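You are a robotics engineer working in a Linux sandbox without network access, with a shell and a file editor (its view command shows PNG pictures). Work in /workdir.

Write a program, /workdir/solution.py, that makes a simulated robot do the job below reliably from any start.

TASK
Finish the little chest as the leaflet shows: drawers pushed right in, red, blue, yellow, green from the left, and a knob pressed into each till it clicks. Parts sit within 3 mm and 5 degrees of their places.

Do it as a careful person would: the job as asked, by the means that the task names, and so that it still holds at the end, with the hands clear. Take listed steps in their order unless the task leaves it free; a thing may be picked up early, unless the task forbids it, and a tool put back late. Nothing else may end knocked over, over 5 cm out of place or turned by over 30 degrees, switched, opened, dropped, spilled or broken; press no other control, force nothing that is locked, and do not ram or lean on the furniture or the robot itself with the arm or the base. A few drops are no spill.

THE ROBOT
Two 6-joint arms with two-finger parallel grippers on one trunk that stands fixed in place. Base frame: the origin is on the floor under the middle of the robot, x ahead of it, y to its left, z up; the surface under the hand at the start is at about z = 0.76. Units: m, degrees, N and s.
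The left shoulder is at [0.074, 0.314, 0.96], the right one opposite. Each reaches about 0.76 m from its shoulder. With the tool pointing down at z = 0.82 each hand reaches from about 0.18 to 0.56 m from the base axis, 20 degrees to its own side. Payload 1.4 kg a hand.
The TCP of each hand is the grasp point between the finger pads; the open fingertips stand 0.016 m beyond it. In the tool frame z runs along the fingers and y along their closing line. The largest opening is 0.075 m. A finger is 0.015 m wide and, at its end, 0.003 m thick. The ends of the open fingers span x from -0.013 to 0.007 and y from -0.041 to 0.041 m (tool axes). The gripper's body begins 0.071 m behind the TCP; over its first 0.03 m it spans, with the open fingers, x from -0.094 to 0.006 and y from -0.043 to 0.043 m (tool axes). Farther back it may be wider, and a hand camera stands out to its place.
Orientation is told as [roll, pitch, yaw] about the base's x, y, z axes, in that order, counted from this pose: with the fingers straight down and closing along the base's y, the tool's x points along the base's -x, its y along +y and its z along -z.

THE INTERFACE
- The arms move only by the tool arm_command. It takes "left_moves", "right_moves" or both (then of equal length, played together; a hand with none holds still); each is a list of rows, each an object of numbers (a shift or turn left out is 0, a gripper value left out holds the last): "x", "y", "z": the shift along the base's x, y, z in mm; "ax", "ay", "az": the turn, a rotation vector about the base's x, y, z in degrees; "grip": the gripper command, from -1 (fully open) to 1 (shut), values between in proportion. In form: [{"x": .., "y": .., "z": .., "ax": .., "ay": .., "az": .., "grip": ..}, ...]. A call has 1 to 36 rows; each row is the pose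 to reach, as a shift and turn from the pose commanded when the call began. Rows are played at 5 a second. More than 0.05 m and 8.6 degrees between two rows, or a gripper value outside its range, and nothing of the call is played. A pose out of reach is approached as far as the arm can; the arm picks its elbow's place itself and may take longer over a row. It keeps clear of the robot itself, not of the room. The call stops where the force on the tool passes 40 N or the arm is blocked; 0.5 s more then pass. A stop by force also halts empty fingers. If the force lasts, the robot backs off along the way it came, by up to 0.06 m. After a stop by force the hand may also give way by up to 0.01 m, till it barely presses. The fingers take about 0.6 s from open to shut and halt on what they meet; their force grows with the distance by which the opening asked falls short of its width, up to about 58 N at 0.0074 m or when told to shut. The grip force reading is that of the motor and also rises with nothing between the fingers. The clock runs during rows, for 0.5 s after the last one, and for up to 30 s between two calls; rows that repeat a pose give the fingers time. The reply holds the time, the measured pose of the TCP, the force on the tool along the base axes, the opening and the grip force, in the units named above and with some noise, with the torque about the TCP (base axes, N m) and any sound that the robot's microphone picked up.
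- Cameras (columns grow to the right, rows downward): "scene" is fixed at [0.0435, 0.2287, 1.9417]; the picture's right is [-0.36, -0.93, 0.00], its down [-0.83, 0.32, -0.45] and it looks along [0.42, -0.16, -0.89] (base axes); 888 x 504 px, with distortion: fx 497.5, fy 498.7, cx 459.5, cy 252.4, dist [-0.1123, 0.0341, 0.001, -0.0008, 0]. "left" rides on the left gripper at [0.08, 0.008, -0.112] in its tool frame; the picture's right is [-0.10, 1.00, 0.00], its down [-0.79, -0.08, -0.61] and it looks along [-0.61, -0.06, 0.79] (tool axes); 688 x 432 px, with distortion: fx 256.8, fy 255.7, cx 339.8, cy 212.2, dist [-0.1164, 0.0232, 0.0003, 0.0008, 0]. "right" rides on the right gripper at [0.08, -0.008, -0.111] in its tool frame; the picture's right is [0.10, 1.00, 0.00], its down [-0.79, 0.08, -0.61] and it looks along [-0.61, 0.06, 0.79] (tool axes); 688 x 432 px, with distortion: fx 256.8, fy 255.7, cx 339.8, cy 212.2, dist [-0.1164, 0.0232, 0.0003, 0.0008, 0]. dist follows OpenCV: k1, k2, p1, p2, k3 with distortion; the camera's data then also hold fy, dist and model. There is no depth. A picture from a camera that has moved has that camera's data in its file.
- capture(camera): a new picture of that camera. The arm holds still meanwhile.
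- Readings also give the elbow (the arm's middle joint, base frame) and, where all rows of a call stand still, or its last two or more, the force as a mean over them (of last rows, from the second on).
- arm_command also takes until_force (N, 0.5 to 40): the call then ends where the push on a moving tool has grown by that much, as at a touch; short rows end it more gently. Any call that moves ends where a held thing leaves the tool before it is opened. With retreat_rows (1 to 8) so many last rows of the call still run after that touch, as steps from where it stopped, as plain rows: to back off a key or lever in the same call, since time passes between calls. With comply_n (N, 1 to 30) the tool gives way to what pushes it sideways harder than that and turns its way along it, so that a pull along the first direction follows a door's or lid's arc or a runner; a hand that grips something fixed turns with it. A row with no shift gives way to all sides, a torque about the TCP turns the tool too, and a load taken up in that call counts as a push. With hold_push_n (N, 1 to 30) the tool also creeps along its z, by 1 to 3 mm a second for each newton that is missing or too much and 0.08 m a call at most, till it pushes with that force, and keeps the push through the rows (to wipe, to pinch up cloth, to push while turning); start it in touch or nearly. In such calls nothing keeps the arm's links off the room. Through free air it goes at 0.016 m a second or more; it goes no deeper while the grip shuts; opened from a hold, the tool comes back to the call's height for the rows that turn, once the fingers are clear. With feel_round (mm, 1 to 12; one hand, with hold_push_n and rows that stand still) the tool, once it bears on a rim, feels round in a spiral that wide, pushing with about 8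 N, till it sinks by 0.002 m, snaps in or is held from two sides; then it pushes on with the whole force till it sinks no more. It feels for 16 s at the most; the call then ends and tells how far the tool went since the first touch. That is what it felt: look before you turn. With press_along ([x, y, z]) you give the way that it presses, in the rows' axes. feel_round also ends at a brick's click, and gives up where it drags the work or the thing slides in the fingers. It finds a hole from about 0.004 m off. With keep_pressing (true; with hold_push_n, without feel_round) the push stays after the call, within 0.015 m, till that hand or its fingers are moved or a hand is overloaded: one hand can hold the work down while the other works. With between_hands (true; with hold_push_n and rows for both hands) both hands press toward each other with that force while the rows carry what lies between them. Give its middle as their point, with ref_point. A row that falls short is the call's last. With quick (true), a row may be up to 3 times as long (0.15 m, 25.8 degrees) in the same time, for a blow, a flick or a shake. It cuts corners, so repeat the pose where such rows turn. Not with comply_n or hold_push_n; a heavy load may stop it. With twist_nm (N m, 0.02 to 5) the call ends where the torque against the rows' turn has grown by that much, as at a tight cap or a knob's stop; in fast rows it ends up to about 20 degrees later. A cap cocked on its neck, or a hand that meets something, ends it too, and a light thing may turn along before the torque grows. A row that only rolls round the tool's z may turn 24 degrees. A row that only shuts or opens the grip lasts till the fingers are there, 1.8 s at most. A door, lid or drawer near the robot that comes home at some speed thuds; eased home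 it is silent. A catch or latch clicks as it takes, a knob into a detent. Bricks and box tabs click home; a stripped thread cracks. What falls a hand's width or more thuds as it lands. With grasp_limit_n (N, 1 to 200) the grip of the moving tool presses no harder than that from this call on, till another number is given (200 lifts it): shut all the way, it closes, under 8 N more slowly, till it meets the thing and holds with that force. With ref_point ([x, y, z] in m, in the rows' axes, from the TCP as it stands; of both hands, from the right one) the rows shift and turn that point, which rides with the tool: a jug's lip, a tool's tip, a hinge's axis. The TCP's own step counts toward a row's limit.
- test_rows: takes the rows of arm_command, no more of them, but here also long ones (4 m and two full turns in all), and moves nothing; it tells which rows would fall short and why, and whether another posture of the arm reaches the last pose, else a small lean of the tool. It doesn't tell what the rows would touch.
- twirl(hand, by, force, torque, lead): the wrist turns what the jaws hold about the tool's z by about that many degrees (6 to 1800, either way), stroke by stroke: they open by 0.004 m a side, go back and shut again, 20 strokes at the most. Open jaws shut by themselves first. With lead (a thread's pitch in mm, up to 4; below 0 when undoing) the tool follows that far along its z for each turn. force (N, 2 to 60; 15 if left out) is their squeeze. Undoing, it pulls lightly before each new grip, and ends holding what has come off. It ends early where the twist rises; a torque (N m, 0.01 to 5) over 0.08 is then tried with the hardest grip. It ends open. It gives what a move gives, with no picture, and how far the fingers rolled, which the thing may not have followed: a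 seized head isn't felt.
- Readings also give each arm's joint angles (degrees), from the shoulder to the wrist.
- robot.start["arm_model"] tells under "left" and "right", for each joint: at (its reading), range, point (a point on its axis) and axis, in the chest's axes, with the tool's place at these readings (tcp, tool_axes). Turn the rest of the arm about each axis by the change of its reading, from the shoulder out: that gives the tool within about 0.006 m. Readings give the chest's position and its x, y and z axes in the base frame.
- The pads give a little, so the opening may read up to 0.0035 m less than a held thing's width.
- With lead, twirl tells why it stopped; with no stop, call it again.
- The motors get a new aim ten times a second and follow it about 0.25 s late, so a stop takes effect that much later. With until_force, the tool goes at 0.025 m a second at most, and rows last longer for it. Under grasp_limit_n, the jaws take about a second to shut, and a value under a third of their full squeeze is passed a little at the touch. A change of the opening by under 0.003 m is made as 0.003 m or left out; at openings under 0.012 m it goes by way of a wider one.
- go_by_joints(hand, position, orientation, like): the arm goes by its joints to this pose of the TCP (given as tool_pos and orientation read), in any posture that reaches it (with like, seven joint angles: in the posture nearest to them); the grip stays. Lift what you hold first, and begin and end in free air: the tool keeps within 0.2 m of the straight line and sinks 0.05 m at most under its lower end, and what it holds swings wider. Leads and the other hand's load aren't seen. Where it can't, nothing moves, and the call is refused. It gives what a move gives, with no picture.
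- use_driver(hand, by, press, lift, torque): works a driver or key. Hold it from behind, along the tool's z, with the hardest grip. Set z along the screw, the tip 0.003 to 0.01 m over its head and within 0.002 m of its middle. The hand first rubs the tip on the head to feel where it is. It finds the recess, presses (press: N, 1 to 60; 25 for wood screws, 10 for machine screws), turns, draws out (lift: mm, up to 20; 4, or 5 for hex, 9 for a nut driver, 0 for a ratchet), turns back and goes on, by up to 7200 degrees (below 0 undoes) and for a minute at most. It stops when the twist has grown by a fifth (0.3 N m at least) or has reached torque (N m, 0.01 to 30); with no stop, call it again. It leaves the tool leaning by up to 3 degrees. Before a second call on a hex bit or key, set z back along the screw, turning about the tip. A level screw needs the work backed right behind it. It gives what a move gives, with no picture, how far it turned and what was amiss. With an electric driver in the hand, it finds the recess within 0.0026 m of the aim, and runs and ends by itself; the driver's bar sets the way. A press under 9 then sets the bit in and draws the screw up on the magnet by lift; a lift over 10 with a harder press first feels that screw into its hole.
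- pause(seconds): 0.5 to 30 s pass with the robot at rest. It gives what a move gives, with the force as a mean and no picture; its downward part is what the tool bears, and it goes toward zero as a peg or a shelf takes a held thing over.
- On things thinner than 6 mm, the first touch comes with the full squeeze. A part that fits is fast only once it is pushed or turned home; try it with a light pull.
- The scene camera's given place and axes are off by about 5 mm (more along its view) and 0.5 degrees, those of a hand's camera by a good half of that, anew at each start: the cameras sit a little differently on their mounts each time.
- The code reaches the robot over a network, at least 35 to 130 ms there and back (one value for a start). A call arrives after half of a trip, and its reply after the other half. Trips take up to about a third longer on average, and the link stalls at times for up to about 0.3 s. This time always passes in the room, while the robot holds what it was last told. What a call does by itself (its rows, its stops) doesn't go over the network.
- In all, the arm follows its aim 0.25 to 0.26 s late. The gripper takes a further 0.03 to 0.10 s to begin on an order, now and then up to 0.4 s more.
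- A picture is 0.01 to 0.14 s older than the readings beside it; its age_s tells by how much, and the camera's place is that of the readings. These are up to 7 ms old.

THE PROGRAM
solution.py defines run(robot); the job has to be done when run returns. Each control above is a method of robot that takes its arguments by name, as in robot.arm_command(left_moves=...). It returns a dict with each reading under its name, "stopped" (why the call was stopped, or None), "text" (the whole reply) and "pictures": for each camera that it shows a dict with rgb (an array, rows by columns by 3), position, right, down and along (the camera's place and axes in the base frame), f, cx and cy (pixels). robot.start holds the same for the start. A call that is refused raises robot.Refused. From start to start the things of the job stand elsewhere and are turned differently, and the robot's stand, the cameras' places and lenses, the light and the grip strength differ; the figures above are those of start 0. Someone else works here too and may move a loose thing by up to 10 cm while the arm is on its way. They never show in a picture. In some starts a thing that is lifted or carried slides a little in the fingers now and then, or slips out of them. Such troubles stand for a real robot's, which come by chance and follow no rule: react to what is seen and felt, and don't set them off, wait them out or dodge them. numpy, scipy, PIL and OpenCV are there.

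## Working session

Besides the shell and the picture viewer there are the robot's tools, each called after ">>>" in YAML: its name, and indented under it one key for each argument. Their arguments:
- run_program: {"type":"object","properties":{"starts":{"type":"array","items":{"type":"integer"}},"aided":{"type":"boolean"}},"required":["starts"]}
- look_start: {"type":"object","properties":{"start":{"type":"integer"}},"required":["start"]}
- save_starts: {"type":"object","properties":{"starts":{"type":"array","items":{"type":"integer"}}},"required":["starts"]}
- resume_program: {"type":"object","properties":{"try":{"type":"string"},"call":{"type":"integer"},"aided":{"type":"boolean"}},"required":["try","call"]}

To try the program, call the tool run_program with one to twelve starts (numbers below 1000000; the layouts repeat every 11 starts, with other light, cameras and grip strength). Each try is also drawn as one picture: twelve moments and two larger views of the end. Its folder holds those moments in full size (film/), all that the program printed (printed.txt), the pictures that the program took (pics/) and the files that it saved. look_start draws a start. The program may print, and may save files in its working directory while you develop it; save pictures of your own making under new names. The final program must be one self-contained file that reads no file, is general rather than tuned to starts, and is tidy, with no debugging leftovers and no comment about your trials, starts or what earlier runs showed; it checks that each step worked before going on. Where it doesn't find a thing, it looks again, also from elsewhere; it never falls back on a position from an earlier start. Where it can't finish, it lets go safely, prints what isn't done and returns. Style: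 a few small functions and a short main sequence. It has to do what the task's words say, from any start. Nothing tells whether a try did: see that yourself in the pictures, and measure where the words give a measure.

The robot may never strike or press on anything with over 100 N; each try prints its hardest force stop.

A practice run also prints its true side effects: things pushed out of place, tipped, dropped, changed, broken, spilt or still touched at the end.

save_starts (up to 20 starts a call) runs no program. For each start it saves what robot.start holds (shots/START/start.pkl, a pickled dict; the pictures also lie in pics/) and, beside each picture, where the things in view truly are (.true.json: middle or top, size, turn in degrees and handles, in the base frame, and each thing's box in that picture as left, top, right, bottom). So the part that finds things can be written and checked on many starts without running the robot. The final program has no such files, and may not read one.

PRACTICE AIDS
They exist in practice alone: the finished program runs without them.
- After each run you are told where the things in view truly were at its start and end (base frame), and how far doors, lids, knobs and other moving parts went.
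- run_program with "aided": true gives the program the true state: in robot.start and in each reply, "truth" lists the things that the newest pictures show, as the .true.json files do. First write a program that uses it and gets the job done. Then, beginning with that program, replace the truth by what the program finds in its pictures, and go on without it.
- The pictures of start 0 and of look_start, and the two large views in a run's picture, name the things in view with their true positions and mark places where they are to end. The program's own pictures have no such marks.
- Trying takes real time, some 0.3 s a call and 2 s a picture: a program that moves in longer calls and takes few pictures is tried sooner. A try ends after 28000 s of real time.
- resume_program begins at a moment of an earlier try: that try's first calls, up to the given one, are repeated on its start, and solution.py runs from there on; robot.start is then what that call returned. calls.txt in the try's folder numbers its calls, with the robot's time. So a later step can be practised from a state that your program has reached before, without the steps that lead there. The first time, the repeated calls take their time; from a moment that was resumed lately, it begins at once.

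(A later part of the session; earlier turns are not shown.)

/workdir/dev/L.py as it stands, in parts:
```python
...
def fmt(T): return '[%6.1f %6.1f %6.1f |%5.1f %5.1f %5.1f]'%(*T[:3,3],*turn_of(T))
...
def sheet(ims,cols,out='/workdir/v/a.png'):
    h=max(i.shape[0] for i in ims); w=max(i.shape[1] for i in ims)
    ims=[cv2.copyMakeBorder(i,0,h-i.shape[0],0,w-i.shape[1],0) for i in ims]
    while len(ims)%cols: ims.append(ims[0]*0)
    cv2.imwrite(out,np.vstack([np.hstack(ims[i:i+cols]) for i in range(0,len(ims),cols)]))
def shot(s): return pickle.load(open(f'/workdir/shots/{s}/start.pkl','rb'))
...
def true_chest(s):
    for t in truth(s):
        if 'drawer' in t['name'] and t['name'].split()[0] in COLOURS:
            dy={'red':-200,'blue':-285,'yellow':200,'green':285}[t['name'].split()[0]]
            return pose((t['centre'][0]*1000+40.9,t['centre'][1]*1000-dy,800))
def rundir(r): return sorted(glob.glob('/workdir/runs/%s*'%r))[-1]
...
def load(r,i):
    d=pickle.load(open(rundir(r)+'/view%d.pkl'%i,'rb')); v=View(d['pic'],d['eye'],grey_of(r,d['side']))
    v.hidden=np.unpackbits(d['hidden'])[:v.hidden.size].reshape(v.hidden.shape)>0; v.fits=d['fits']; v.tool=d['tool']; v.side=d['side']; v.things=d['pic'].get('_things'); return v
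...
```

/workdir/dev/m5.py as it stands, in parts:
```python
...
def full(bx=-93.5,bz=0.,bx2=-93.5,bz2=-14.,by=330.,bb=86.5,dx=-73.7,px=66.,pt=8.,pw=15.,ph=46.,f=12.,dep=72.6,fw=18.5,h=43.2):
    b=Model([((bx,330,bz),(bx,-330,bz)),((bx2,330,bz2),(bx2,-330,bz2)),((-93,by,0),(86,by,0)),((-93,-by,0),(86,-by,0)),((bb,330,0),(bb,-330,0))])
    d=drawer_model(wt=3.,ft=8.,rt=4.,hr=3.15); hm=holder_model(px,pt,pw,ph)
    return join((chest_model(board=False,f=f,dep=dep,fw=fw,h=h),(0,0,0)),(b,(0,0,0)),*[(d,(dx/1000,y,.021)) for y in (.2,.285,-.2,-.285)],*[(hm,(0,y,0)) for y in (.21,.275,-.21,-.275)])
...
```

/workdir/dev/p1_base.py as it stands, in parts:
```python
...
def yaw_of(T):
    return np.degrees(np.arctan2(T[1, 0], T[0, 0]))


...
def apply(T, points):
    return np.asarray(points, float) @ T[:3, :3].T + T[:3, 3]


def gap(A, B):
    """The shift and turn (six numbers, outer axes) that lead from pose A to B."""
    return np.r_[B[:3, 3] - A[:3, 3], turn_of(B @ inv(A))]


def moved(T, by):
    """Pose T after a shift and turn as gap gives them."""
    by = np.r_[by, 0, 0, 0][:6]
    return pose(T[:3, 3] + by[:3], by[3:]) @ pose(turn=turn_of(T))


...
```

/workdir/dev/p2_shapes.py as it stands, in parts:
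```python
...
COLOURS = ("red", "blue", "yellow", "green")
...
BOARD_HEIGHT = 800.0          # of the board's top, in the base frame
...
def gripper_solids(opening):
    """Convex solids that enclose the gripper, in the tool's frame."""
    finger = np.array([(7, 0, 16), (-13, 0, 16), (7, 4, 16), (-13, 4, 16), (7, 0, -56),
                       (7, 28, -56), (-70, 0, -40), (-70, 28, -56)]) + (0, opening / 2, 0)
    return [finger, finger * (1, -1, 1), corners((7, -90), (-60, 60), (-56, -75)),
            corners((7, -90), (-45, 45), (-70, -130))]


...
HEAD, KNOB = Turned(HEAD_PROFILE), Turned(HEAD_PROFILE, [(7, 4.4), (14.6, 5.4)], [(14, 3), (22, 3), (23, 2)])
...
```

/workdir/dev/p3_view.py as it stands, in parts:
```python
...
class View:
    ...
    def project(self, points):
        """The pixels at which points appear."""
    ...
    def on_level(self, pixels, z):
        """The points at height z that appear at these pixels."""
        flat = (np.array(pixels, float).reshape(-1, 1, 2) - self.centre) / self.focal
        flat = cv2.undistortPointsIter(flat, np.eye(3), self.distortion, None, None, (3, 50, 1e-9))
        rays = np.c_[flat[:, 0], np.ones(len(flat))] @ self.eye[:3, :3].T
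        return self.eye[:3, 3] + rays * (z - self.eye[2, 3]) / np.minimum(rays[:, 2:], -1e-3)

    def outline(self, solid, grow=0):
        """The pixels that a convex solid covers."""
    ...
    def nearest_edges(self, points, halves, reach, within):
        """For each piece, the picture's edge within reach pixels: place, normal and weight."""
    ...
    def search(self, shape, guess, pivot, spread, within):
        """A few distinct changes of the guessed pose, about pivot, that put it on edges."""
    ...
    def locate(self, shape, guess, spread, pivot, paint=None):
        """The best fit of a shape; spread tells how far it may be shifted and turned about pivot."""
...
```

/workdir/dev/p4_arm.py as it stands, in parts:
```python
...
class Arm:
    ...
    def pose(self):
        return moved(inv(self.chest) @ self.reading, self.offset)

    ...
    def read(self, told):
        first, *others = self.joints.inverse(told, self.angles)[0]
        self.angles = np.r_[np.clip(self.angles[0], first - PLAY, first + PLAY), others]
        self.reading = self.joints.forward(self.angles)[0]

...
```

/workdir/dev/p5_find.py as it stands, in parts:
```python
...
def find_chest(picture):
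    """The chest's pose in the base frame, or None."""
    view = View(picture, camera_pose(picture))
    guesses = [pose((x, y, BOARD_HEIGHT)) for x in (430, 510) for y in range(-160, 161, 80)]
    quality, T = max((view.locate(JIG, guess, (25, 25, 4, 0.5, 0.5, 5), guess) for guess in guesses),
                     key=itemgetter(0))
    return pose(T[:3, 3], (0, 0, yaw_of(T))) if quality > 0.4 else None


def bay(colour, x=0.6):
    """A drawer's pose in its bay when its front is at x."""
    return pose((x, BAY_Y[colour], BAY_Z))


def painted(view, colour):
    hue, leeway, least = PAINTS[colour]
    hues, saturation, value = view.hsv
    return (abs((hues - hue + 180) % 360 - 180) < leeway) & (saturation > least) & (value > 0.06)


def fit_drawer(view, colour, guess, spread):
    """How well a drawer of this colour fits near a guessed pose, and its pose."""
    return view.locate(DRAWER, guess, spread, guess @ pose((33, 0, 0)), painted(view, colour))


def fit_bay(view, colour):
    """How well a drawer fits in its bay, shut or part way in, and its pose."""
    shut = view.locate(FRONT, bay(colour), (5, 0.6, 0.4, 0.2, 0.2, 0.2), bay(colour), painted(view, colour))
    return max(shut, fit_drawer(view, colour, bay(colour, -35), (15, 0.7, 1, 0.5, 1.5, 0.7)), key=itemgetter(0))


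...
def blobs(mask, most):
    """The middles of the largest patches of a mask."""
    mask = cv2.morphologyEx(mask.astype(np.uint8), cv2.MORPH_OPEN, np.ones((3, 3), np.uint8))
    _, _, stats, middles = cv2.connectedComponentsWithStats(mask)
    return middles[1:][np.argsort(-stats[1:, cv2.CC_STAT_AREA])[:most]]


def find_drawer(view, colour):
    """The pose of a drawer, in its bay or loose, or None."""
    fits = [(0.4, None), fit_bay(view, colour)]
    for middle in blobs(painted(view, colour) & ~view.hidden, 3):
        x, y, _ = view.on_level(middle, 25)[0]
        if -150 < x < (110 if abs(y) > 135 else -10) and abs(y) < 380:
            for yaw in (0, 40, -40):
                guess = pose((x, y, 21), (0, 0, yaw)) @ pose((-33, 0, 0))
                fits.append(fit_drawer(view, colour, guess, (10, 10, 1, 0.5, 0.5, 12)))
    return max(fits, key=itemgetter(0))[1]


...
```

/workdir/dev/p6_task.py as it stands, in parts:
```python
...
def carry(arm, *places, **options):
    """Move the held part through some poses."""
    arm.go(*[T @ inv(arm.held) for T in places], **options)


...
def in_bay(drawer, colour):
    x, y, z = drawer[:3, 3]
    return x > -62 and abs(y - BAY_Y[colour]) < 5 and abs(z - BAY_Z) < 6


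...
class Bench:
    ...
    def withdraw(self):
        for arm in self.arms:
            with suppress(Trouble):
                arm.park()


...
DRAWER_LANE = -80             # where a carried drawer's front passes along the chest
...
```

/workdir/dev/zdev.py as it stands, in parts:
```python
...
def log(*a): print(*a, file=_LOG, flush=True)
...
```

```bash
cd /workdir/dev; cat p6_task.py
```

```text
# ------------------------------------------------------------------ handling

# A part's shape, the tool's pose on it and its leading end (both in its own frame), a pose
# for it on the board, the openings that mean that it is held, and how far it may slide then.
Part = namedtuple("Part", "shape grasp end rest widths slide")
A_DRAWER = Part(DRAWER, tool((4, 0, 4), 32), pose((66, 0, 0)), pose((-76, 0, 21)),
                (48, 58), (3, 1, 3, 0.5, 2.5, 0.5))
A_KNOB = Part(HEAD, tool((-10, 0, 5), 50), pose((23, 0, 0)), pose((-50, 0, 14), (0, 30, 0)),
              (12, 32), (0.4, 0.3, 2, 0.1, 0.1, 0.1))


def hold(arm, part, at, colour=None):
    """Shut the fingers on a part that has the pose at, which centres it between them."""
    if norm(gap(arm.pose, at @ part.grasp)[:3]) > 9:
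        raise Trouble("the %s hand does not get to its aim" % arm.side)
    arm.grip(0)
    if not part.widths[0] < arm.opening < part.widths[1]:
        raise Trouble("the fingers missed their aim")
    arm.part, arm.colour, arm.held = part, colour, inv(arm.pose) @ at
    arm.held[1, 3] = 0


def carry(arm, *places, **options):
    """Move the held part through some poses."""
    arm.go(*[T @ inv(arm.held) for T in places], **options)


def depth(arm):
    """How far the held part's leading end is beyond the chest's front."""
    return (arm.pose @ arm.held @ arm.part.end)[0, 3]


def release(arm):
    arm.part = None
    arm.grip(min(75, arm.opening + 15))
    arm.go(arm.pose @ pose((0, 0, -40)))


def put_down(arm, place):
    carry(arm, moved(place, (0, 0, 20)))
    carry(arm, moved(place, (0, 0, -1.5)), step=7, touching=True)
    release(arm)


def see_held(arm):
    """Find the held part anew, for it may have slid in the fingers; gives its pose."""
    shape = arm.part.shape
    if arm.opening < 12:
        raise Trouble("the load has slipped out of the fingers")
    view = arm.look(apply(arm.held, shape.solid))
    paint = arm.colour and painted(view, arm.colour)
    for wider, enough in ((1, 0.55), (3, 0.35)):
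        quality, T = view.locate(shape, arm.pose @ arm.held, np.multiply(arm.part.slide, wider), arm.pose, paint)
        if quality > enough:
            arm.held = inv(arm.pose) @ T
            return T
    raise Trouble("the load is not seen in the fingers")


def line_up(arm, goal):
    """Bring the held part's leading end to a pose."""
    for share in (1, 0.8, 0.7, 0.6, 0.8, 0):
        end = see_held(arm) @ arm.part.end
        miss = gap(end, goal)
        if not share or (abs(miss) < (3, 1.3, 1.4, 1.5, 2, 1.5)).all():
            return
        carry(arm, moved(end, miss * share) @ inv(arm.part.end), step=4)


# ----------------------------------------------------------------- the bench

def in_bay(drawer, colour):
    x, y, z = drawer[:3, 3]
    return x > -62 and abs(y - BAY_Y[colour]) < 5 and abs(z - BAY_Z) < 6


def outlook(colour):
    """The tool's pose for a close look at a bay."""
    return tool((-70, BAY_Y[colour], 70), 40)


class Bench:
    """The two arms, where the drawers were last seen, which had knobs, and which knobs are pressed home."""

    def __init__(self, robot):
        self.robot, self.drawers, self.knobs, self.pressed = robot, {}, set(), set()
        self.arms = [Arm(robot, side) for side in ("left", "right")]

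    def take_bearings(self):
        for arm in self.arms:
            arm.go(moved(arm.pose, (0, 0, 45)))
        for camera in ("scene", "scene", "right", "left"):
            chest = find_chest(self.robot.capture(camera=camera)["pictures"][camera])
            if chest is not None:
                for arm in self.arms:
                    arm.chest, arm.offset, arm.angles_seen = chest, np.zeros(6), None
                return
        raise Trouble("the chest is nowhere to be seen")

    def arm_for(self, *targets):
        """The arm that reaches some poses best; the other one makes room."""
        other, arm = sorted(self.arms, key=lambda arm: arm.ease(*targets))
        if not arm.ease(*targets):
            raise Trouble("neither arm reaches")
        other.park()
        return arm

    def survey(self, y):
        """Look at the board from above its front edge, and note the drawers that are not in yet."""
        above = tool((-110, y, 110), 35)
        view = self.arm_for(above).look_from(above)
        for colour in COLOURS:
            found = None if self.is_home(colour) else find_drawer(view, colour)
            if found is not None and abs(found[1, 3] - y) < 220:
                self.drawers[colour] = found

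    def inspect(self, colour, arm=None):
        """Look closely at a bay, and note its drawer and knob."""
        self.drawers.pop(colour, None)
        self.knobs.discard(colour)
        view = (arm or self.arm_for(outlook(colour))).look_from(outlook(colour))
        quality, found = fit_bay(view, colour)
        if quality > 0.35 and in_bay(found, colour):
            self.drawers[colour] = found
            if fit_head(view, found @ pose((-16, 0, 0)), (2, 1, 1))[0] > 0.55:
                self.knobs.add(colour)

    def search_drawer(self, colour):
        last = self.drawers.pop(colour, bay(colour))
        if in_bay(last, colour):
            self.inspect(colour)
        near = np.clip(last[1, 3], -250, 250)
        outlooks = [near] + sorted((-200, 0, 200), key=lambda y: abs(y - near))
        while colour not in self.drawers:
            if not outlooks:
                raise Trouble("the %s drawer is nowhere to be seen" % colour)
            self.survey(outlooks.pop(0))

    def is_home(self, colour):
        return colour in self.drawers and in_bay(self.drawers[colour], colour) and self.drawers[colour][0, 3] > -2

    def undone(self):
        return ([colour + " drawer" for colour in COLOURS if not self.is_home(colour)]
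                + [colour + " knob" for colour in COLOURS if colour not in self.knobs & self.pressed])

    def in_the_way(self, colour, *ys):
        """Whether a drawer that is carried between these places would meet another loose one."""
        middles = [apply(T, (33, 0, 0)) for other, T in self.drawers.items()
                   if other != colour and not in_bay(T, other)]
        return any(x < 35 and min(ys) - 72 < y < max(ys) + 72 for x, y, _ in middles)

    def free_spot(self, colour, near):
        spots = [y for y in range(-280, 281, 20) if not self.in_the_way(colour, y)]
        return min(spots, key=lambda y: abs(y - near))

    def obstacles(self):
        """The boxes that things on the board fill."""
        return [CHEST] + HOLDERS + [((-24, 0), (BAY_Y[c] - 11, BAY_Y[c] + 11), (28, 50)) for c in self.knobs]

    def let_go(self, colour):
        """Put down what is still held, unless it sticks in the chest, and open the fingers."""
        for arm in self.arms:
            with suppress(Trouble):
                if arm.part and arm.opening > 12 and depth(arm) < 3:
                    put_down(arm, moved(arm.part.rest, (0, self.free_spot(colour, arm.pose[1, 3]), 0)))
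            with suppress(Trouble):
                if arm.part or arm.opening < 30:
                    release(arm)

    def withdraw(self):
        for arm in self.arms:
            with suppress(Trouble):
                arm.park()


# ------------------------------------------------------------------- drawers

DRAWER_LANE = -80             # where a carried drawer's front passes along the chest


def pusher(colour, x):
    """The tool's pose when the fingertips are at x before a drawer's middle."""
    return tool((x - 20.6, BAY_Y[colour], BAY_Z - 2), 55)


def take_drawer(arm, colour, drawer):
    """Grasp a drawer by its sides; gives its pose."""
    arm.travel(level(drawer) @ pose((-20, 0, 45)) @ A_DRAWER.grasp, opening=68)
    for _ in range(5):
        quality, drawer = fit_drawer(arm.look(), colour, drawer, (4, 4, 1.5, 0.7, 0.7, 3))
        if quality < 0.4:
            raise Trouble("the %s drawer is not where it was" % colour)
        if (abs(gap(arm.pose, level(drawer) @ A_DRAWER.grasp)) < (3.5, 2.5, 3, 1.5, 3, 1.5)).all():
            break
        arm.go(level(drawer) @ A_DRAWER.grasp)
    hold(arm, A_DRAWER, drawer, colour)
    return arm.pose @ arm.held


def insert_drawer(arm, colour):
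    """Put a held drawer part way into its bay; gives its pose there."""
    for dy, dz in ((0, 2.2), (0, 2.2), (1, 2.2), (-1, 2.2), (0, 4)):
        line_up(arm, moved(bay(colour, -5), (0, dy, dz)))
        arm.weave(21)
        if depth(arm) > 6:
            carry(arm, bay(colour, -40), step=7, touching=True)
        if depth(arm) > 14:
            drawer = arm.pose @ arm.held
            release(arm)
            return drawer
        carry(arm, bay(colour, -78), step=7)
    raise Trouble("the %s drawer does not enter its bay" % colour)


def move_drawer(bench, colour):
    """Take a loose drawer to its bay or, if no arm reaches both well, to a spot before the robot."""
    drawer = bench.drawers[colour]
    grasp, goal = level(drawer) @ A_DRAWER.grasp, pusher(colour, 8)
    to_bay = max(arm.ease(grasp, goal) for arm in bench.arms) > 55
    arm = bench.arm_for(grasp, goal) if to_bay else bench.arm_for(grasp)
    start, end = drawer[1, 3], BAY_Y[colour] if to_bay else bench.free_spot(colour, -arm.chest[1, 3])
    height = 75 if bench.in_the_way(colour, start, end) else BAY_Z
    drawer = take_drawer(arm, colour, drawer)
    carry(arm, moved(drawer, (0, 0, height - drawer[2, 3])), *(pose((DRAWER_LANE, y, height)) for y in (start, end)))
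    if to_bay:
        bench.drawers[colour] = insert_drawer(arm, colour)
    else:
        see_held(arm)
        bench.drawers[colour] = moved(A_DRAWER.rest, (0, end, 0))
        put_down(arm, bench.drawers[colour])


def push_drawer(bench, colour):
    """Push a drawer home with the fingertips, to either side of its knob's place."""
    arm = bench.arm_for(pusher(colour, 8))
    before = pusher(colour, bench.drawers[colour][0, 3] - 10)
    arm.travel(moved(before, (-15, 0, 0)), before, opening=32)
    arm.look()
    arm.go(pusher(colour, -4), pusher(colour, 7), step=8, touching=True)
    arm.go(pusher(colour, -20), outlook(colour))
    bench.inspect(colour, arm)


# --------------------------------------------------------------------- knobs

KNOB_LANE = -56               # where a carried knob's head passes along the chest


def take_knob(arm, knob):
    """Close in on a knob from behind and grasp its head."""
    for _ in range(5):
        arm.go(knob @ A_KNOB.grasp, step=8)
        arm.look()
        if (abs(gap(arm.pose, knob @ A_KNOB.grasp)) < (1.5, 1, 1.5, 2, 1.5, 1.5)).all():
            break
    hold(arm, A_KNOB, knob)


def draw_knob(arm, y):
    """Draw the knob out of the holder at y; tells whether there was one."""
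    seat = pose((51.3, y, 31.6))
    arm.travel(*(moved(seat @ A_KNOB.grasp, off) for off in ((-110, 0, 50), (-24, 0, 0))), opening=36)
    if fit_head(arm.look(), seat, (1, 1.5, 1))[0] < 0.4:
        return False
    take_knob(arm, seat)
    knob = aimed(see_held(arm)[:3, 3], (85, y, 31.6))
    arm.held = inv(arm.pose) @ knob
    carry(arm, moved(knob, (-25, 0, 1)), step=8)
    return True


def search_knob(arm, colour, obstacles):
    """The pose of a loose knob, found from afar and then seen from one side and from behind."""
    for x, y in product((-120, -210), np.linspace(HOLDER_Y[colour], BAY_Y[colour], 3)):
        for head in find_loose_knobs(arm.look_from(tool((x, y, 120), 10)), obstacles):
            views = [arm.look_from(tool(head + (-10, aside * arm.sign, 80), 15)) for aside in (130, 0)]
            quality, knob = fit_loose_knob(head, *views)
            if quality > 0.42:
                return knob
    raise Trouble("the knob for the %s drawer is nowhere to be seen" % colour)


def way_to(stance):
    """The tool's poses above and at a loose knob that is taken as if it had this pose."""
    behind = level(stance) @ pose((-15, 0, 25)) @ inv(level(stance))
    return behind @ stance @ A_KNOB.grasp, moved(stance, (0, 0, 1.5)) @ A_KNOB.grasp


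def stance_for(arm, knob, obstacles):
    """The pose of a loose knob if it can be taken from behind; else one as which it can be taken."""
    yaw = yaw_of(knob)
    others = [pose(knob[:3, 3], (0, 0, turn)) @ pose(turn=(0, pitch, 0))
              for turn in (yaw, yaw - 180, 0) for pitch in (22, 0, 10, 40)]
    for stance in [knob] + others:
        above, grasp = way_to(stance)
        if (abs(yaw_of(stance)) < 100 and keeps_off(grasp, obstacles + [BOARD])
                and arm.reaches(moved(above, (0, 0, 80)), moved(above, (0, 0, 40)), above, grasp)):
            return stance
    raise Trouble("a loose knob cannot be reached")


def pick_up_knob(arm, colour, obstacles):
    """Pick up a loose knob; one that lies awkwardly is first laid down anew, pointing more at the chest."""
    spot = 200 * np.sign(BAY_Y[colour])
    for _ in range(4):
        knob = search_knob(arm, colour, obstacles)
        stance = stance_for(arm, knob, obstacles)
        lie, (x, y, z) = inv(level(stance)) @ stance, stance[:3, 3]
        arm.travel(way_to(stance)[0], opening=40)
        found = fit_head(arm.look(), knob, (2, 2, 0.3))[1]
        take_knob(arm, pose(found[:3, 3] + (0, 0, 1.5), turn_of(stance)))
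        carry(arm, moved(stance, (-5, 0, 45 - z)), pose((KNOB_LANE, y, 45)) @ lie)
        if stance is knob:
            return
        carry(arm, pose((KNOB_LANE, spot, 45)) @ lie)
        arm.look()
        places = [pose((-45, spot, 10), (0, 0, turn)) @ lie for turn in range(-110, 111, 10)]
        places = [place for place in places if arm.ease(place @ A_KNOB.grasp)]
        put_down(arm, min(places, key=lambda place: abs(yaw_of(place @ inv(stance) @ knob))))
    raise Trouble("a loose knob keeps lying awkwardly")


def insert_knob(arm, colour):
    """Put the peg of a held knob into a drawer's hole."""
    carry(arm, *(pose((KNOB_LANE, y, BAY_Z - 4)) for y in (arm.pose[1, 3], BAY_Y[colour])))
    for dy, dz in ((0, 2.7), (0, 2.7), (0, 5), (0, -2), (1.5, 2.7), (-1.5, 2.7), (0, 9), (3, 4), (-3, 4)):
        line_up(arm, moved(bay(colour, -3.5), (0, dy, dz)))
        arm.weave(18)
        knob = see_held(arm)
        x, y, z = gap(bay(colour, 0), knob @ A_KNOB.end)[:3]
        if x > 4 + np.hypot(y, z) / 2:
            return
        carry(arm, bay(colour, -9) @ inv(A_KNOB.end), step=6)
        quality, drawer = fit_bay(arm.look(), colour)
        if quality > 0.15 and drawer[0, 3] < -5:      # the drawer comes along, so the peg is in it
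            return carry(arm, knob, step=6, touching=True)
    raise Trouble("the knob does not find the %s drawer's hole" % colour)


def press_knob(arm):
    """Press on along x, harder and harder, till a click is heard; then ease off and let go."""
    start, total = arm.pose, np.zeros(6)
    while not arm.clicked and total[0] < 45 and norm(arm.force) < 26:
        step = np.r_[4, 0, 0, gap(arm.pose, start)[3:]]
        arm.shift(step / 2, step)
        total += step
    arm.shift(-total / 2, -total - (3, 0, 0, 0, 0, 0))
    arm.lag = np.zeros(6)
    release(arm)


def mount_knob(bench, colour):
    arm = bench.arm_for(tool((40, HOLDER_Y[colour], 36), 50), pusher(colour, 0))
    if not draw_knob(arm, HOLDER_Y[colour]):
        pick_up_knob(arm, colour, bench.obstacles())
    arm.clicked = False
    bench.pressed.discard(colour)
    insert_knob(arm, colour)
    press_knob(arm)
    if arm.clicked:
        bench.pressed.add(colour)
    bench.inspect(colour, arm)


def press_again(bench, colour):
    """Press a knob that sits in its drawer but was not heard to click."""
    arm = bench.arm_for(pusher(colour, 0))
    arm.travel(bay(colour, -40) @ A_KNOB.grasp, opening=36)
    take_knob(arm, bay(colour, -16))
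    arm.clicked = False
    press_knob(arm)
    bench.pressed.add(colour)
    bench.inspect(colour, arm)


# ------------------------------------------------------------------- the job

def next_step(bench, colour, with_knob):
    """What a drawer was last seen to need, or None."""
    if not in_bay(bench.drawers[colour], colour):
        return move_drawer
    if not bench.is_home(colour):
        return push_drawer
    if with_knob and colour not in bench.knobs & bench.pressed:
        return press_again if colour in bench.knobs else mount_knob


def mount(bench, colour, with_knob):
    """Do step after step till a drawer needs no more; after a trouble, let go and look anew."""
    trouble = None
    for _ in range(12):
        try:
            if isinstance(trouble, Lost):
                bench.withdraw()
                bench.take_bearings()
            if trouble or colour not in bench.drawers:
                bench.search_drawer(colour)
            step, trouble = next_step(bench, colour, with_knob), None
            if step is None:
                return
            step(bench, colour)
        except Trouble as error:
            print("Trouble:", error)
            bench.let_go(colour)
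            trouble = error
            if sum(arm.stops for arm in bench.arms) > 3:
                break
    raise Trouble("giving up at the %s drawer" % colour)


def assemble(bench):
    for y in (170, -170):
        with suppress(Trouble):
            bench.survey(y)
    for _ in range(3):
        for with_knob, colour in product((False, True), COLOURS):
            mount(bench, colour, with_knob)
        for colour in COLOURS:
            with suppress(Trouble):
                bench.inspect(colour)
        if not bench.undone():
            return


def run(robot):
    bench = Bench(robot)
    try:
        bench.take_bearings()
        assemble(bench)
    except Trouble as error:
        print("Trouble:", error)
    bench.withdraw()
    print("Not done: " + ", ".join(bench.undone()) if bench.undone() else "The chest is finished.")
```

```bash
cd /workdir/dev; cp -r /workdir/dev /workdir/dev_backup_ctx 2>/dev/null; python - <<'EOF'
import re
def sub(f, a, b):
    s = open(f).read()
    assert s.count(a) == 1, (f, a, s.count(a))
    open(f, 'w').write(s.replace(a, b))
sub('p6_task.py', '''        return colour in self.drawers and in_bay(self.drawers[colour], colour) and self.drawers[colour][0, 3] > -2
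''', '''        drawer = self.drawers.get(colour)
        return drawer is not None and in_bay(drawer, colour) and drawer[0, 3] > -1
''')
sub('p6_task.py', "(2, 1, 1))[0] > 0.55", "(2, 1, 1))[0] > 0.45")
sub('p5_find.py', "for yaw in (0, 40, -40):", "for yaw in (0, 40, -40, 75, -75):")
sub('p5_find.py', "    guesses = [pose((x, y, BOARD_HEIGHT)) for x in (430, 510) for y in range(-160, 161, 80)]",
 "    guesses = [pose((x, y, BOARD_HEIGHT)) for x in range(370, 611, 80) for y in range(-240, 241, 80)]")
sub('p6_task.py', '''    except Trouble as error:
        print("Trouble:", error)
    bench.withdraw()''', '''    except (Trouble, robot.Refused) as error:
        print("Trouble:", error)
    bench.withdraw()''')
EOF
awk 'length > 110 {print FILENAME": "FNR": "length": "$0}' p[1-6]_*.py; ls; cat b1.py; cat L.py | head -60
```

```text
p3_view.py: 135: 111:             edges, normals, weights = self.nearest_edges(apply(T, points), halves @ T[:3, :3].T, reach, within)
p4_arm.py: 174: 111:         gripper = np.any([view.outline(apply(self.pose, part), 3) for part in gripper_solids(self.opening)], 0)
p5_find.py: 37: 112:     return max(shut, fit_drawer(view, colour, bay(colour, -35), (15, 0.7, 1, 0.5, 1.5, 0.7)), key=itemgetter(0))
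p5_find.py: 74: 115:         qualities, poses = zip(*(view.locate(KNOB, guess, (5, 5, 0.3, 0.1, 0.1, 3), pose(head)) for view in views))
p6_task.py: 55: 113:         quality, T = view.locate(shape, arm.pose @ arm.held, np.multiply(arm.part.slide, wider), arm.pose, paint)
p6_task.py: 227: 117:     carry(arm, moved(drawer, (0, 0, height - drawer[2, 3])), *(pose((DRAWER_LANE, y, height)) for y in (start, end)))
L.py
a1.py
a10.py
a2.py
a3.py
a4.py
a5.py
a6.py
a7.py
a8.py
a9.py
b1.pkl
b1.py
b2.pkl
b2.py
b3.py
b4.py
b5.py
e1.py
e2.py
e3.py
e4.py
fl.py
kin.py
kl.py
lib0.py
m1.py
m2.py
m3.py
m4.py
m5.py
m6.py
m7.py
m8.py
m9.py
mk.sh
old
p1_base.py
p2_shapes.py
p3_view.py
p4_arm.py
p5_find.py
p6_task.py
pl.py
poses3.pkl
poses3b.pkl
rl.py
scene_eyes.pkl
seq.pkl
sl.py
t1.py
t2.py
t3.py
t4.py
t5.py
t6.py
view.py
vis0.py
vis1.py
x0.py
x1.py
x2.py
x3.py
x4.py
x5.py
x6.py
x7.py
x8.py
zdev.py
from L import *
S=list(range(20))+list(range(100,140)); out={}; errs=[]
for s in S:
    st=shot(s)
    class R: start=st
    C=true_chest(s); F=find_chest(st['pictures']['scene'])
    e=gap(C,F) if F is not None else np.full(6,999.); errs.append(e)
    for side in ('left','right'):
        arm=Arm(R,side); pic=st['pictures'][side]
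        arm.chest=F if F is not None else C
        class Rb:
            def capture(self,camera): return dict(pictures={side:pic},text='')
        arm.robot=Rb()
        try: v=arm.look()
        except Trouble: out[s,side]=None; continue
        out[s,side]=dict(eye=v.eye,q=v.quality,hidden=np.packbits(v.hidden),offset=arm.offset,mount=gap(arm.told_mount,arm.mount))
pickle.dump(out,open('b1.pkl','wb')); E=np.array(errs)
print('chest err max',abs(E).max(0),'sd',E.std(0))
print('lost',[k for k,v in out.items() if v is None]); print('q<0.55',[(k,round(v['q'],2)) for k,v in out.items() if v and v['q']<0.55])
M=np.array([v['mount'] for v in out.values() if v]); print('mount sd',M.std(0),'unfitted',(abs(M).max(1)<1e-6).sum())
import pickle, time, json, sys, glob, os
for _f in ('p1_base','p2_shapes','p3_view','p4_arm','p5_find','p6_task'):
    if os.path.exists('/workdir/dev/%s.py'%_f): exec(compile(open('/workdir/dev/%s.py'%_f).read(),_f,'exec'))
np.set_printoptions(precision=1,suppress=True,linewidth=160)
def fmt(T): return '[%6.1f %6.1f %6.1f |%5.1f %5.1f %5.1f]'%(*T[:3,3],*turn_of(T))
def draw(v,items=(),S=2,flip=True,mask=True):
    im=cv2.resize(v.rgb[...,::-1],None,fx=S,fy=S,interpolation=cv2.INTER_CUBIC)
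    if mask:
        c,_=cv2.findContours(cv2.resize(v.hidden.astype(np.uint8),im.shape[1::-1]),cv2.RETR_LIST,cv2.CHAIN_APPROX_SIMPLE); cv2.drawContours(im,c,-1,(255,0,255))
    for m,T in items:
        P,D=v.pieces(m,T,v.hidden)
        if not len(P): continue
        a=(v.project(apply(T,P-D))+.5)*S-.5; b=(v.project(apply(T,P+D))+.5)*S-.5
        for x,y in zip(a,b): cv2.line(im,tuple(np.round(x*16).astype(int)),tuple(np.round(y*16).astype(int)),(0,255,255) if m is JIG else (255,255,0),1,cv2.LINE_AA,4)
    return im[::-1,::-1].copy() if flip else im
def sheet(ims,cols,out='/workdir/v/a.png'):
    h=max(i.shape[0] for i in ims); w=max(i.shape[1] for i in ims)
    ims=[cv2.copyMakeBorder(i,0,h-i.shape[0],0,w-i.shape[1],0) for i in ims]
    while len(ims)%cols: ims.append(ims[0]*0)
    cv2.imwrite(out,np.vstack([np.hstack(ims[i:i+cols]) for i in range(0,len(ims),cols)]))
def shot(s): return pickle.load(open(f'/workdir/shots/{s}/start.pkl','rb'))
def truth(s): return json.load(open(f'/workdir/shots/{s}/pics/000_scene.true.json'))['things']
def true_chest(s):
    for t in truth(s):
        if 'drawer' in t['name'] and t['name'].split()[0] in COLOURS:
            dy={'red':-200,'blue':-285,'yellow':200,'green':285}[t['name'].split()[0]]
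            return pose((t['centre'][0]*1000+40.9,t['centre'][1]*1000-dy,800))
def rundir(r): return sorted(glob.glob('/workdir/runs/%s*'%r))[-1]
def grey_of(r,side):
    if side is None: return (128,128,128)
    p=rundir(r)+'/start.pkl' if r[:3] not in('017','018','019','020','021','022') else '/workdir/runs/016_start8/start.pkl'
    return pickle.load(open(p,'rb'))['pictures'][side]['rgb'].mean((0,1))
def load(r,i):
    d=pickle.load(open(rundir(r)+'/view%d.pkl'%i,'rb')); v=View(d['pic'],d['eye'],grey_of(r,d['side']))
    v.hidden=np.unpackbits(d['hidden'])[:v.hidden.size].reshape(v.hidden.shape)>0; v.fits=d['fits']; v.tool=d['tool']; v.side=d['side']; v.things=d['pic'].get('_things'); return v
def show(r,ids,S=1.2,cols=2,crop=None,over=True):
    ims=[]
    for i in ids:
        v=load(r,i); best={}
        for n,q,T in v.fits:
            if n not in best or q>best[n][0]: best[n]=(q,T)
        im=draw(v,[(globals()[n],T) for n,(q,T) in best.items() if over],S,flip=v.side is not None,mask=False)
        if crop: im=im[int(crop[1]*S):int(crop[3]*S),int(crop[0]*S):int(crop[2]*S)].copy()
        cv2.putText(im,str(i),(5,22),0,.7,(0,0,255),2); ims.append(im)
    sheet(ims,cols)
```

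```bash
cd /workdir/dev; python - <<'EOF'
def sub(f, a, b):
    s = open(f).read()
    assert s.count(a) == 1, (f, a, s.count(a))
    open(f, 'w').write(s.replace(a, b))
sub('p3_view.py', '''            edges, normals, weights = self.nearest_edges(apply(T, points), halves @ T[:3, :3].T, reach, within)
''', '''            halves = halves @ T[:3, :3].T
            edges, normals, weights = self.nearest_edges(apply(T, points), halves, reach, within)
''')
sub('p4_arm.py', '''        gripper = np.any([view.outline(apply(self.pose, part), 3) for part in gripper_solids(self.opening)], 0)
''', '''        solids = gripper_solids(self.opening)
        gripper = np.any([view.outline(apply(self.pose, solid), 3) for solid in solids], 0)
''')
sub('p5_find.py', '''    return max(shut, fit_drawer(view, colour, bay(colour, -35), (15, 0.7, 1, 0.5, 1.5, 0.7)), key=itemgetter(0))
''', '''    ajar = fit_drawer(view, colour, bay(colour, -35), (15, 0.7, 1, 0.5, 1.5, 0.7))
    return max(shut, ajar, key=itemgetter(0))
''')
sub('p5_find.py', '''        qualities, poses = zip(*(view.locate(KNOB, guess, (5, 5, 0.3, 0.1, 0.1, 3), pose(head)) for view in views))
        fits.append((np.mean(qualities), poses[-1]))
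''', '''        found = [view.locate(KNOB, guess, (5, 5, 0.3, 0.1, 0.1, 3), pose(head)) for view in views]
        fits.append((np.mean([quality for quality, _ in found]), found[-1][1]))
''')
sub('p6_task.py', '''        quality, T = view.locate(shape, arm.pose @ arm.held, np.multiply(arm.part.slide, wider), arm.pose, paint)
''', '''        spread = np.multiply(arm.part.slide, wider)
        quality, T = view.locate(shape, arm.pose @ arm.held, spread, arm.pose, paint)
''')
sub('p6_task.py', '''    carry(arm, moved(drawer, (0, 0, height - drawer[2, 3])), *(pose((DRAWER_LANE, y, height)) for y in (start, end)))
''', '''    lifted = moved(drawer, (0, 0, height - drawer[2, 3]))
    carry(arm, lifted, pose((DRAWER_LANE, start, height)), pose((DRAWER_LANE, end, height)))
''')
EOF
awk 'length > 110 {print FILENAME": "FNR": "length": "$0}' p[1-6]_*.py; cat b2.py; cat zdev.py; ls /workdir/runs | tail -30; nproc; df -h /workdir | tail -1
```

```text
from L import *
out=pickle.load(open('b1.pkl','rb')); rows=[]; 
def wb(rgb,kind):
    im=cv2.GaussianBlur(rgb,(0,0),0.7).astype(np.float32)/255
    if kind=='raw': return im
    px=im[::4,::4].reshape(-1,3)
    if kind=='grey': ref=px.mean(0)
    if kind=='bright':
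        px=px[px.max(1)<0.98]; m=px.min(1); ref=px[m>np.percentile(m,70)].mean(0)
    return im*(ref.mean()/ref)
for (s,side),d in out.items():
    pic=shot(s)['pictures'][side]; v=View(pic,d['eye']); v.hidden=np.unpackbits(d['hidden'])[:v.hidden.size].reshape(v.hidden.shape)>0
    H={k:cv2.cvtColor(np.float32(wb(v.rgb,k)),cv2.COLOR_RGB2HSV) for k in('raw','grey','bright')}
    for c,y in zip(COLOURS,(-200,-285,200,285)):
        T=pose((-74,y,21))
        if norm(T[:3,3]-v.eye[:3,3])>400: continue
        q,T=fit_drawer(v,c,T,(4,4,1.5,.7,.7,3))
        m=v.outline(apply(T,corners((0,),(-23,23),(-17,17))))&~v.hidden
        if m.sum()>60 and q>0.3:
            rows.append((s,side,c,q,{k:np.median(np.c_[(h[m][:,0]-PAINTS[c][0]+180)%360-180+PAINTS[c][0],h[m][:,1:]],0) for k,h in H.items()}))
    m=v.outline(corners((-90,-10),(-150,150),(0,)))&~v.hidden
    if m.sum()>100: rows.append((s,side,'board',1,{k:np.median(h[m],0) for k,h in H.items()}))
pickle.dump(rows,open('b2.pkl','wb'))
np.set_printoptions(precision=2)
for c in COLOURS+('board',):
    R=[r for r in rows if r[2]==c]; print(c,len(R),'q',np.percentile([r[3] for r in R],[0,10,50]))
    for k in('raw','grey','bright'):
        A=np.array([r[4][k] for r in R]); print('   ',k.ljust(6),'hue',np.percentile(A[:,0],[0,5,50,95,100]).round(),'sat',np.percentile(A[:,1],[0,5,50,95,100]),'val',np.percentile(A[:,2],[0,50]))
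print(sorted([(round(float(r[4]['raw'][1]),2),r[0],r[1]) for r in rows if r[2]=='blue'])[:8])


import sys as _sys, pickle as _pk, time as _tm, traceback as _tb, re as _re
np.set_printoptions(precision=1, suppress=True, linewidth=200)
_LOG = open('log.txt', 'w'); _N = {'call': 0, 'pic': 0}; _VIEWS = []; _Q = []; _TRUE = []
def _f(T): return '[%6.1f %6.1f %6.1f |%5.1f %5.1f %5.1f]' % (*T[:3, 3], *turn_of(T))
def _t(T):
    e = Rotation.from_matrix(T[:3, :3] @ tool((0, 0, 0), 0)[:3, :3].T).as_euler('xyz', degrees=True)
    return '[%6.1f %6.1f %6.1f |%5.1f %5.1f %5.1f]' % (*T[:3, 3], *e)
def log(*a): print(*a, file=_LOG, flush=True)
def _short(x):
    if isinstance(x, np.ndarray): return _f(x) if x.shape == (4, 4) else str(x) if x.size < 9 else 'arr'
    if isinstance(x, (tuple, list)): return '(' + ', '.join(map(_short, x)) + ')'
    if isinstance(x, Arm): return x.side
    if isinstance(x, (float, np.floating)): return '%.2f' % x
    return str(x) if isinstance(x, (str, int, bool, type(None), np.bool_)) else type(x).__name__
_play, _look, _locate, _follow, _vinit = Arm.play, Arm.look, View.locate, Arm.follow, View.__init__
def play(s, rows, **o):
    try: _play(s, rows, **o)
    finally: _played(s, rows, o)
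def _played(s, rows, o):
    r = s.robot.last; _N['call'] += 1
    extra = [l for l in r['text'].split('\n') if not _re.match(r'(clock|left_|right_|chest |(left|right) joints allow)', l)]
    log('  #%d t%.0f %s n%d %s w%.1f F%s %s %s %s' % (_N['call'], r['clock'], s.side[0], len(rows), _t(s.pose), s.opening, np.array(r[s.side + '_contact_force']), {k: v for k, v in o.items()} or '', r['stopped'] or '', ' / '.join(extra)[:400]))
def follow(s, path, *a, **o):
    q0, l0 = s.angles, s.lag; r = _follow(s, path, *a, **o); log('      miss', gap(path[-1], s.pose))
    _Q.append(dict(side=s.side, q0=q0, l0=l0, q1=s.angles, l1=s.lag, goal=s.angles_for(path[-1], s.angles)[0], prev=s.angles_for(path[-2], s.angles)[0] if len(path) > 1 else q0, n=len(path), o=o, call=_N['call']))
    return r
def vinit(s, picture, eye, *a):
    _vinit(s, picture, eye, *a); s._fits = []; s._pic = picture; s._id = len(_VIEWS); _VIEWS.append(s)
    for i, v in enumerate(_VIEWS[:-2]):
        if v is not None: _dump(v); _VIEWS[i] = None
def _dump(v):
    _pk.dump(dict(pic=v._pic, eye=v.eye, hidden=np.packbits(v.hidden), fits=v._fits, tool=getattr(v, '_tool', None), side=getattr(v, '_side', None)), open('view%d.pkl' % v._id, 'wb'))
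def look(s, *a, **k):
    p0 = s.pose; v = _look(s, *a, **k); _N['call'] += 1
    v._fits = [('JIG', v.quality, np.eye(4))]; v._tool = s.pose; v._side = s.side
    log('  #%d view%d %s q%.2f %s moved by %s' % (_N['call'], v._id, s.side[0], v.quality, _t(s.pose), gap(p0, s.pose)))
    things = v._pic.get('_things') or []
    if isinstance(things, dict): things = things.get('things', [])
    seen = set()
    for t in things:
        if t['name'] == 'drawer knob' or (t['name'].endswith(' drawer')):
            c = np.array(t['centre']) * 1000 - (_TRUE[0] if _TRUE else s.chest[:3, 3])
            if norm((c - s.pose[:3, 3]) * (0.5, 1, 1)) < 45 and tuple(c) not in seen: seen.add(tuple(c)); log('        truth', t['name'], c, 'yaw', t['yaw'] + 90, 'tilt', t['tilt'])
    return v
def locate(s, shape, *a, **k):
    q, T = _locate(s, shape, *a, **k)
    s._fits.append(([n for n, x in globals().items() if x is shape][0], q, T)); return q, T
Arm.play, Arm.look, View.locate, Arm.follow, View.__init__ = play, look, locate, follow, vinit
def _wrap(name, quiet):
    f = globals()[name]
    def g(*a, **k):
        if not quiet: log('>', name, _short(a))
        try: r = f(*a, **k)
        except Trouble as e: log('!', name, e); raise
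        if r is not None and not (name in ('fit_drawer', 'fit_front') and r[0] < 0.3 and _sys._getframe(1).f_code.co_name == 'find_drawer'): log('    =' if quiet else '<', name, _short(r))
        return r
    globals()[name] = g
for _n, _x in list(globals().items()):
    if type(_x) is type(log) and _n.split('_')[0] in ('fit', 'find', 'take', 'insert', 'push', 'press', 'see', 'put', 'survey', 'search', 'check', 'mount', 'move', 'turn', 'draw', 'pick', 'stance') and _n not in ('turn_of', 'drawer_shape', 'see_held_knob'):
        _wrap(_n, _n.split('_')[0] in ('fit', 'find', 'see'))
_line_up, _weave, _see = line_up, Arm.weave, see_held
def line_up(arm, goal): arm._goal = goal; _line_up(arm, goal); arm._goal = None
def see_held(arm):
    T = _see(arm)
    if getattr(arm, '_goal', None) is not None: log('line miss', gap(T @ arm.part.end, arm._goal))
    elif getattr(arm, '_woven', 0): arm._woven = 0; log('depth', depth(arm))
    return T
def weave(s, d):
    _weave(s, d)
    if s.colour: log('depth', depth(s))
    else: s._woven = 1
Arm.weave = weave
_run = run
class _Robot:
    def __init__(s, r): s.r = r
    def __getattr__(s, n): return getattr(s.r, n)
    def arm_command(s, **k): s.last = s.r.arm_command(**k); return s.last
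    def test_rows(s, **k): _N['call'] += 1; r = s.r.test_rows(**k); log('  #%d test' % _N['call'], r['text'][:150]); return r
    def capture(s, camera):
        r = s.r.capture(camera=camera)
        if camera == 'scene': _N['call'] += 1
        r['pictures'][camera]['_things'] = r.get('truth')
        return r
def run(robot):
    t0 = _tm.process_time(); _pk.dump(robot.start, open('start.pkl', 'wb'))
    try: _run(_Robot(robot))
    except Exception: log(_tb.format_exc()); print(_tb.format_exc()[-600:])
    _pk.dump(_Q, open('moves.pkl', 'wb')); log('cpu', _tm.process_time() - t0)
    for v in _VIEWS:
        if v is not None: _dump(v)
def true_origin(n):
    x = 508.9 if n % 11 in (1, 5, 6) else 458.9
    y = {0: 80, 2: 80, 8: 30, 3: -70, 4: -120, 5: -120}.get(n % 11, -20)
    _TRUE[:] = [np.array([x, y, 800.])]
def start_number():
    import os
    return int(_re.search(r'start(\d+)', os.getcwd()).group(1))
def rebench(robot, path):
    b = Bench.__new__(Bench); b.robot, b.drawers, b.knobs, b.pressed = robot, {}, set(), set(); b.arms = revive(robot, path); return b
def revive(robot, path):
    class R: pass
    r = R(); r.start = _pk.load(open(path, 'rb'))
    arms = [Arm(r, side) for side in ("left", "right")]
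    chest = find_chest(r.start["pictures"]["scene"])
    now = robot.pause(seconds=0.5)
    for arm in arms:
        arm.robot, arm.chest = robot, chest
        arm.angles = np.delete(now[arm.side + '_joint angles'], 2); arm.note(now)
    return arms
013_start5
015_start5
016_start10
016_start12
016_start14
016_start16
016_start2
016_start4
016_start6
016_start8
017_start8
018_start8
019_start8
020_start8
021_start8
022_start8
023_start13
026_start8
027_start6
028_start20
028_start21
028_start22
028_start23
028_start24
028_start25
028_start26
028_start27
029_start13
029_start20
029_start27
2
/dev/vda        252G  6.0G   76G   8% /
```

```bash
cd /workdir/dev; cat > b6.py <<'EOF'
from L import *
import re
def fd(view, colour, yaws):
    fits = [(0.4, None), fit_bay(view, colour)]
    for middle in blobs(painted(view, colour) & ~view.hidden, 3):
        x, y, _ = view.on_level(middle, 25)[0]
        if -150 < x < (110 if abs(y) > 135 else -10) and abs(y) < 380:
            for yaw in yaws:
                guess = pose((x, y, 21), (0, 0, yaw)) @ pose((-33, 0, 0))
                fits.append(fit_drawer(view, colour, guess, (10, 10, 1, 0.5, 0.5, 12)))
    return fits
n=0
for r in sys.argv[1:]:
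    ids=[];cur=None
    for l in open(rundir(r)+'/log.txt'):
        m=re.search(r'view(\d+) ',l)
        if m: cur=int(m.group(1))
        if '= find_drawer' in l and cur not in ids: ids.append(cur)
    for i in ids:
        v=load(r,i)
        for c in COLOURS:
            F=fd(v,c,(0,40,-40,75,-75))
            old=F[:2]+[f for k,f in enumerate(F[2:]) if k%5<3]
            a=max(old,key=itemgetter(0)); b=max(F,key=itemgetter(0))
            if b[1] is None: continue
            n+=1
            rivals=[f[0] for f in F[1:] if abs(yaw_of(f[1])-yaw_of(b[1]))>25]
            if a[1] is None or norm(gap(a[1],b[1]))>2 or (rivals and max(rivals)>b[0]-0.15):
                print(r,i,c,'old',round(a[0],2),a[1] is not None and fmt(a[1]),'new',round(b[0],2),fmt(b[1]),'rival',round(max(rivals or [0]),2),flush=True)
print(n)
EOF
cat > b7.py <<'EOF'
from L import *
errs=[];t=time.process_time()
S=list(range(20))+list(range(100,120))
for s in S:
    st=shot(s); C=true_chest(s); F=find_chest(st['pictures']['scene'])
    errs.append(gap(C,F) if F is not None else np.full(6,999.))
E=np.array(errs); print('chest err max',abs(E).max(0),'sd',E.std(0),'time each',(time.process_time()-t)/len(S))
EOF
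export OMP_NUM_THREADS=1 OPENBLAS_NUM_THREADS=1; (timeout 550 python b7.py > b7.out 2>&1 &) ; timeout 550 python b6.py 023_start13 028_start20 028_start21 028_start22 028_start23 028_start24 028_start25 028_start26 028_start27 029_start13 029_start20 029_start27; sleep 5; cat b7.out
```

```text
023_start13 4 yellow old 0.68 [ -76.2  198.9   21.5 | -0.0   0.0   1.6] new 0.68 [ -76.2  198.9   21.5 | -0.0   0.0   1.6] rival 0.55
028_start20 3 red old 0.79 [ -74.5 -200.7   21.5 |  0.3   0.2  -0.5] new 0.79 [ -74.5 -200.7   21.5 |  0.3   0.2  -0.5] rival 0.65
028_start20 4 yellow old 0.58 [ -75.6  201.4   21.7 | -0.1   0.1   4.2] new 0.59 [ -42.2  231.5   21.7 |  0.0  -0.1 -94.8] rival 0.58
028_start21 3 red old 0.71 [ -74.3 -200.9   22.2 | -0.0   0.2   0.1] new 0.71 [ -74.3 -200.9   22.2 | -0.0   0.2   0.1] rival 0.58
028_start21 4 yellow old 0.62 [ -76.0  199.9   21.1 | -0.1   0.0   0.7] new 0.63 [ -40.4  231.1   21.6 | -0.1  -0.1 -95.9] rival 0.62
028_start22 3 red old 0.7 [ -73.2 -203.1   21.3 |  0.3   0.1   0.7] new 0.7 [ -73.2 -203.1   21.3 |  0.3   0.1   0.7] rival 0.57
028_start22 4 yellow old 0.67 [ -76.1  199.0   21.2 | -0.1   0.0   0.9] new 0.67 [ -76.1  199.0   21.2 | -0.1   0.0   0.9] rival 0.61
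028_start23 4 yellow old 0.72 [ -76.0  200.7   21.1 | -0.0   0.0  -1.1] new 0.72 [ -76.0  200.7   21.1 | -0.0   0.0  -1.1] rival 0.64
028_start24 4 yellow old 0.78 [ -75.8  199.8   21.4 | -0.1   0.1   0.1] new 0.78 [ -75.8  199.8   21.4 | -0.1   0.1   0.1] rival 0.67
028_start25 4 yellow old 0.7 [ -75.7  199.5   21.1 | -0.1   0.1   1.3] new 0.7 [ -75.7  199.5   21.1 | -0.1   0.1   1.3] rival 0.64
028_start27 4 yellow old 0.61 [ -75.5  200.3   21.3 | -0.1   0.1   2.2] new 0.61 [ -75.5  200.3   21.3 | -0.1   0.1   2.2] rival 0.6
029_start13 9 red old 0.63 [ -69.3  138.8   21.7 | -0.1   0.1   4.1] new 0.63 [ -69.3  138.8   21.7 | -0.1   0.1   4.1] rival 0.61
029_start13 10 red old 0.62 [ -69.5  139.4   21.8 | -0.1  -0.0   2.6] new 0.62 [ -43.7  171.4   21.1 | -0.2  -0.1 -86.5] rival 0.62
029_start13 11 green old 0.71 [ -73.0  287.0   20.8 |  0.0   0.3  -0.3] new 0.71 [ -73.0  287.0   20.8 |  0.0   0.3  -0.3] rival 0.58
029_start13 39 yellow old 0.63 [ -51.6  -44.6   21.4 |  0.1  -0.1  61.6] new 0.63 [ -50.0  -45.6   21.1 |  0.1  -0.2  63.6] rival 0.39
029_start13 40 yellow old 0.65 [ -52.2  -44.3   21.5 |  0.0   0.0  60.9] new 0.65 [ -49.6  -45.9   21.0 |  0.1  -0.2  63.7] rival 0.42
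029_start13 41 green old 0.73 [ -73.2  286.6   20.9 | -0.1   0.3   0.0] new 0.73 [ -73.2  286.6   20.9 | -0.1   0.3   0.0] rival 0.59
029_start20 3 red old 0.79 [ -74.7 -200.7   21.5 |  0.3   0.2  -0.8] new 0.79 [ -74.7 -200.7   21.5 |  0.3   0.2  -0.8] rival 0.67
029_start20 4 yellow old 0.63 [ -73.2  201.8   20.9 | -0.2   0.2  -0.4] new 0.63 [ -73.2  201.8   20.9 | -0.2   0.2  -0.4] rival 0.56
029_start20 7 yellow old 0.64 [ -75.8  196.0   21.3 | -0.1   0.0   1.3] new 0.64 [ -75.8  196.0   21.3 | -0.1   0.0   1.3] rival 0.63
029_start20 8 yellow old 0.61 [ -76.1  199.0   21.5 | -0.1  -0.0   4.5] new 0.71 [ -47.7  232.5   21.4 | -0.1  -0.0 -76.6] rival 0.61
029_start20 24 blue old 0.73 [ -77.0   39.4   21.9 |  0.1  -0.3   0.7] new 0.73 [ -77.0   39.4   21.9 |  0.1  -0.3   0.7] rival 0.58
029_start20 25 yellow old 0.7 [ -76.3  200.4   21.4 | -0.1   0.1  -0.8] new 0.7 [ -76.3  200.4   21.4 | -0.1   0.1  -0.8] rival 0.56
029_start27 4 yellow old 0.66 [ -74.8  200.2   21.0 | -0.1   0.2   0.5] new 0.66 [ -74.8  200.2   21.0 | -0.1   0.2   0.5] rival 0.62
029_start27 7 yellow old 0.62 [ -75.3  199.9   21.4 | -0.0   0.0   1.5] new 0.62 [ -75.3  199.9   21.4 | -0.0   0.0   1.5] rival 0.56
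029_start27 8 yellow old 0.66 [ -76.2  198.6   21.6 | -0.1  -0.0   4.0] new 0.75 [ -44.1  229.3   21.5 | -0.1  -0.0 -81.4] rival 0.66
029_start27 9 blue old 0.68 [ -73.5 -287.6   21.1 |  0.2   0.2   0.2] new 0.68 [ -73.5 -287.6   21.1 |  0.2   0.2   0.2] rival 0.54
029_start27 20 yellow old 0.73 [ -76.1  198.0   21.4 | -0.0   0.0   2.2] new 0.73 [ -76.1  198.0   21.4 | -0.0   0.0   2.2] rival 0.61
029_start27 46 green old 0.8 [ -50.0  -69.6   21.3 | -0.1   0.2 -64.6] new 0.82 [ -50.0  -69.6   21.3 | -0.1   0.2 -64.7] rival 0.73
180
```

```bash
cd /workdir/dev; cat b7.out; sed -i 's/for yaw in (0, 40, -40, 75, -75):/for yaw in (0, 40, -40):/' p5_find.py; cat > t7.py <<'EOF'
from L import *
ims=[]
for r,i,c,T in [('028_start20',4,'yellow',pose((-75.6,201.4,21.7))),('029_start13',10,'red',pose((-69.5,139.4,21.8))),('029_start27',8,'yellow',pose((-76,198.6,21.6))),('029_start27',46,'green',pose((-50,-69.6,21.3),(0,0,-64.6))),('029_start13',39,'yellow',pose((-51.6,-44.6,21.4),(0,0,62))),('028_start20',3,'red',pose((-74.5,-200.7,21.5)))]:
    v=load(r,i); u,w=v.project(apply(T,(33,0,0))).astype(int)
    im=cv2.getRectSubPix(v.rgb,(130,130),(float(u),float(w)))[::-1,::-1,::-1]
    ims.append(cv2.resize(im,None,fx=3,fy=3,interpolation=cv2.INTER_CUBIC))
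sheet(ims,3)
EOF
python t7.py
```

```text
(no output)
```

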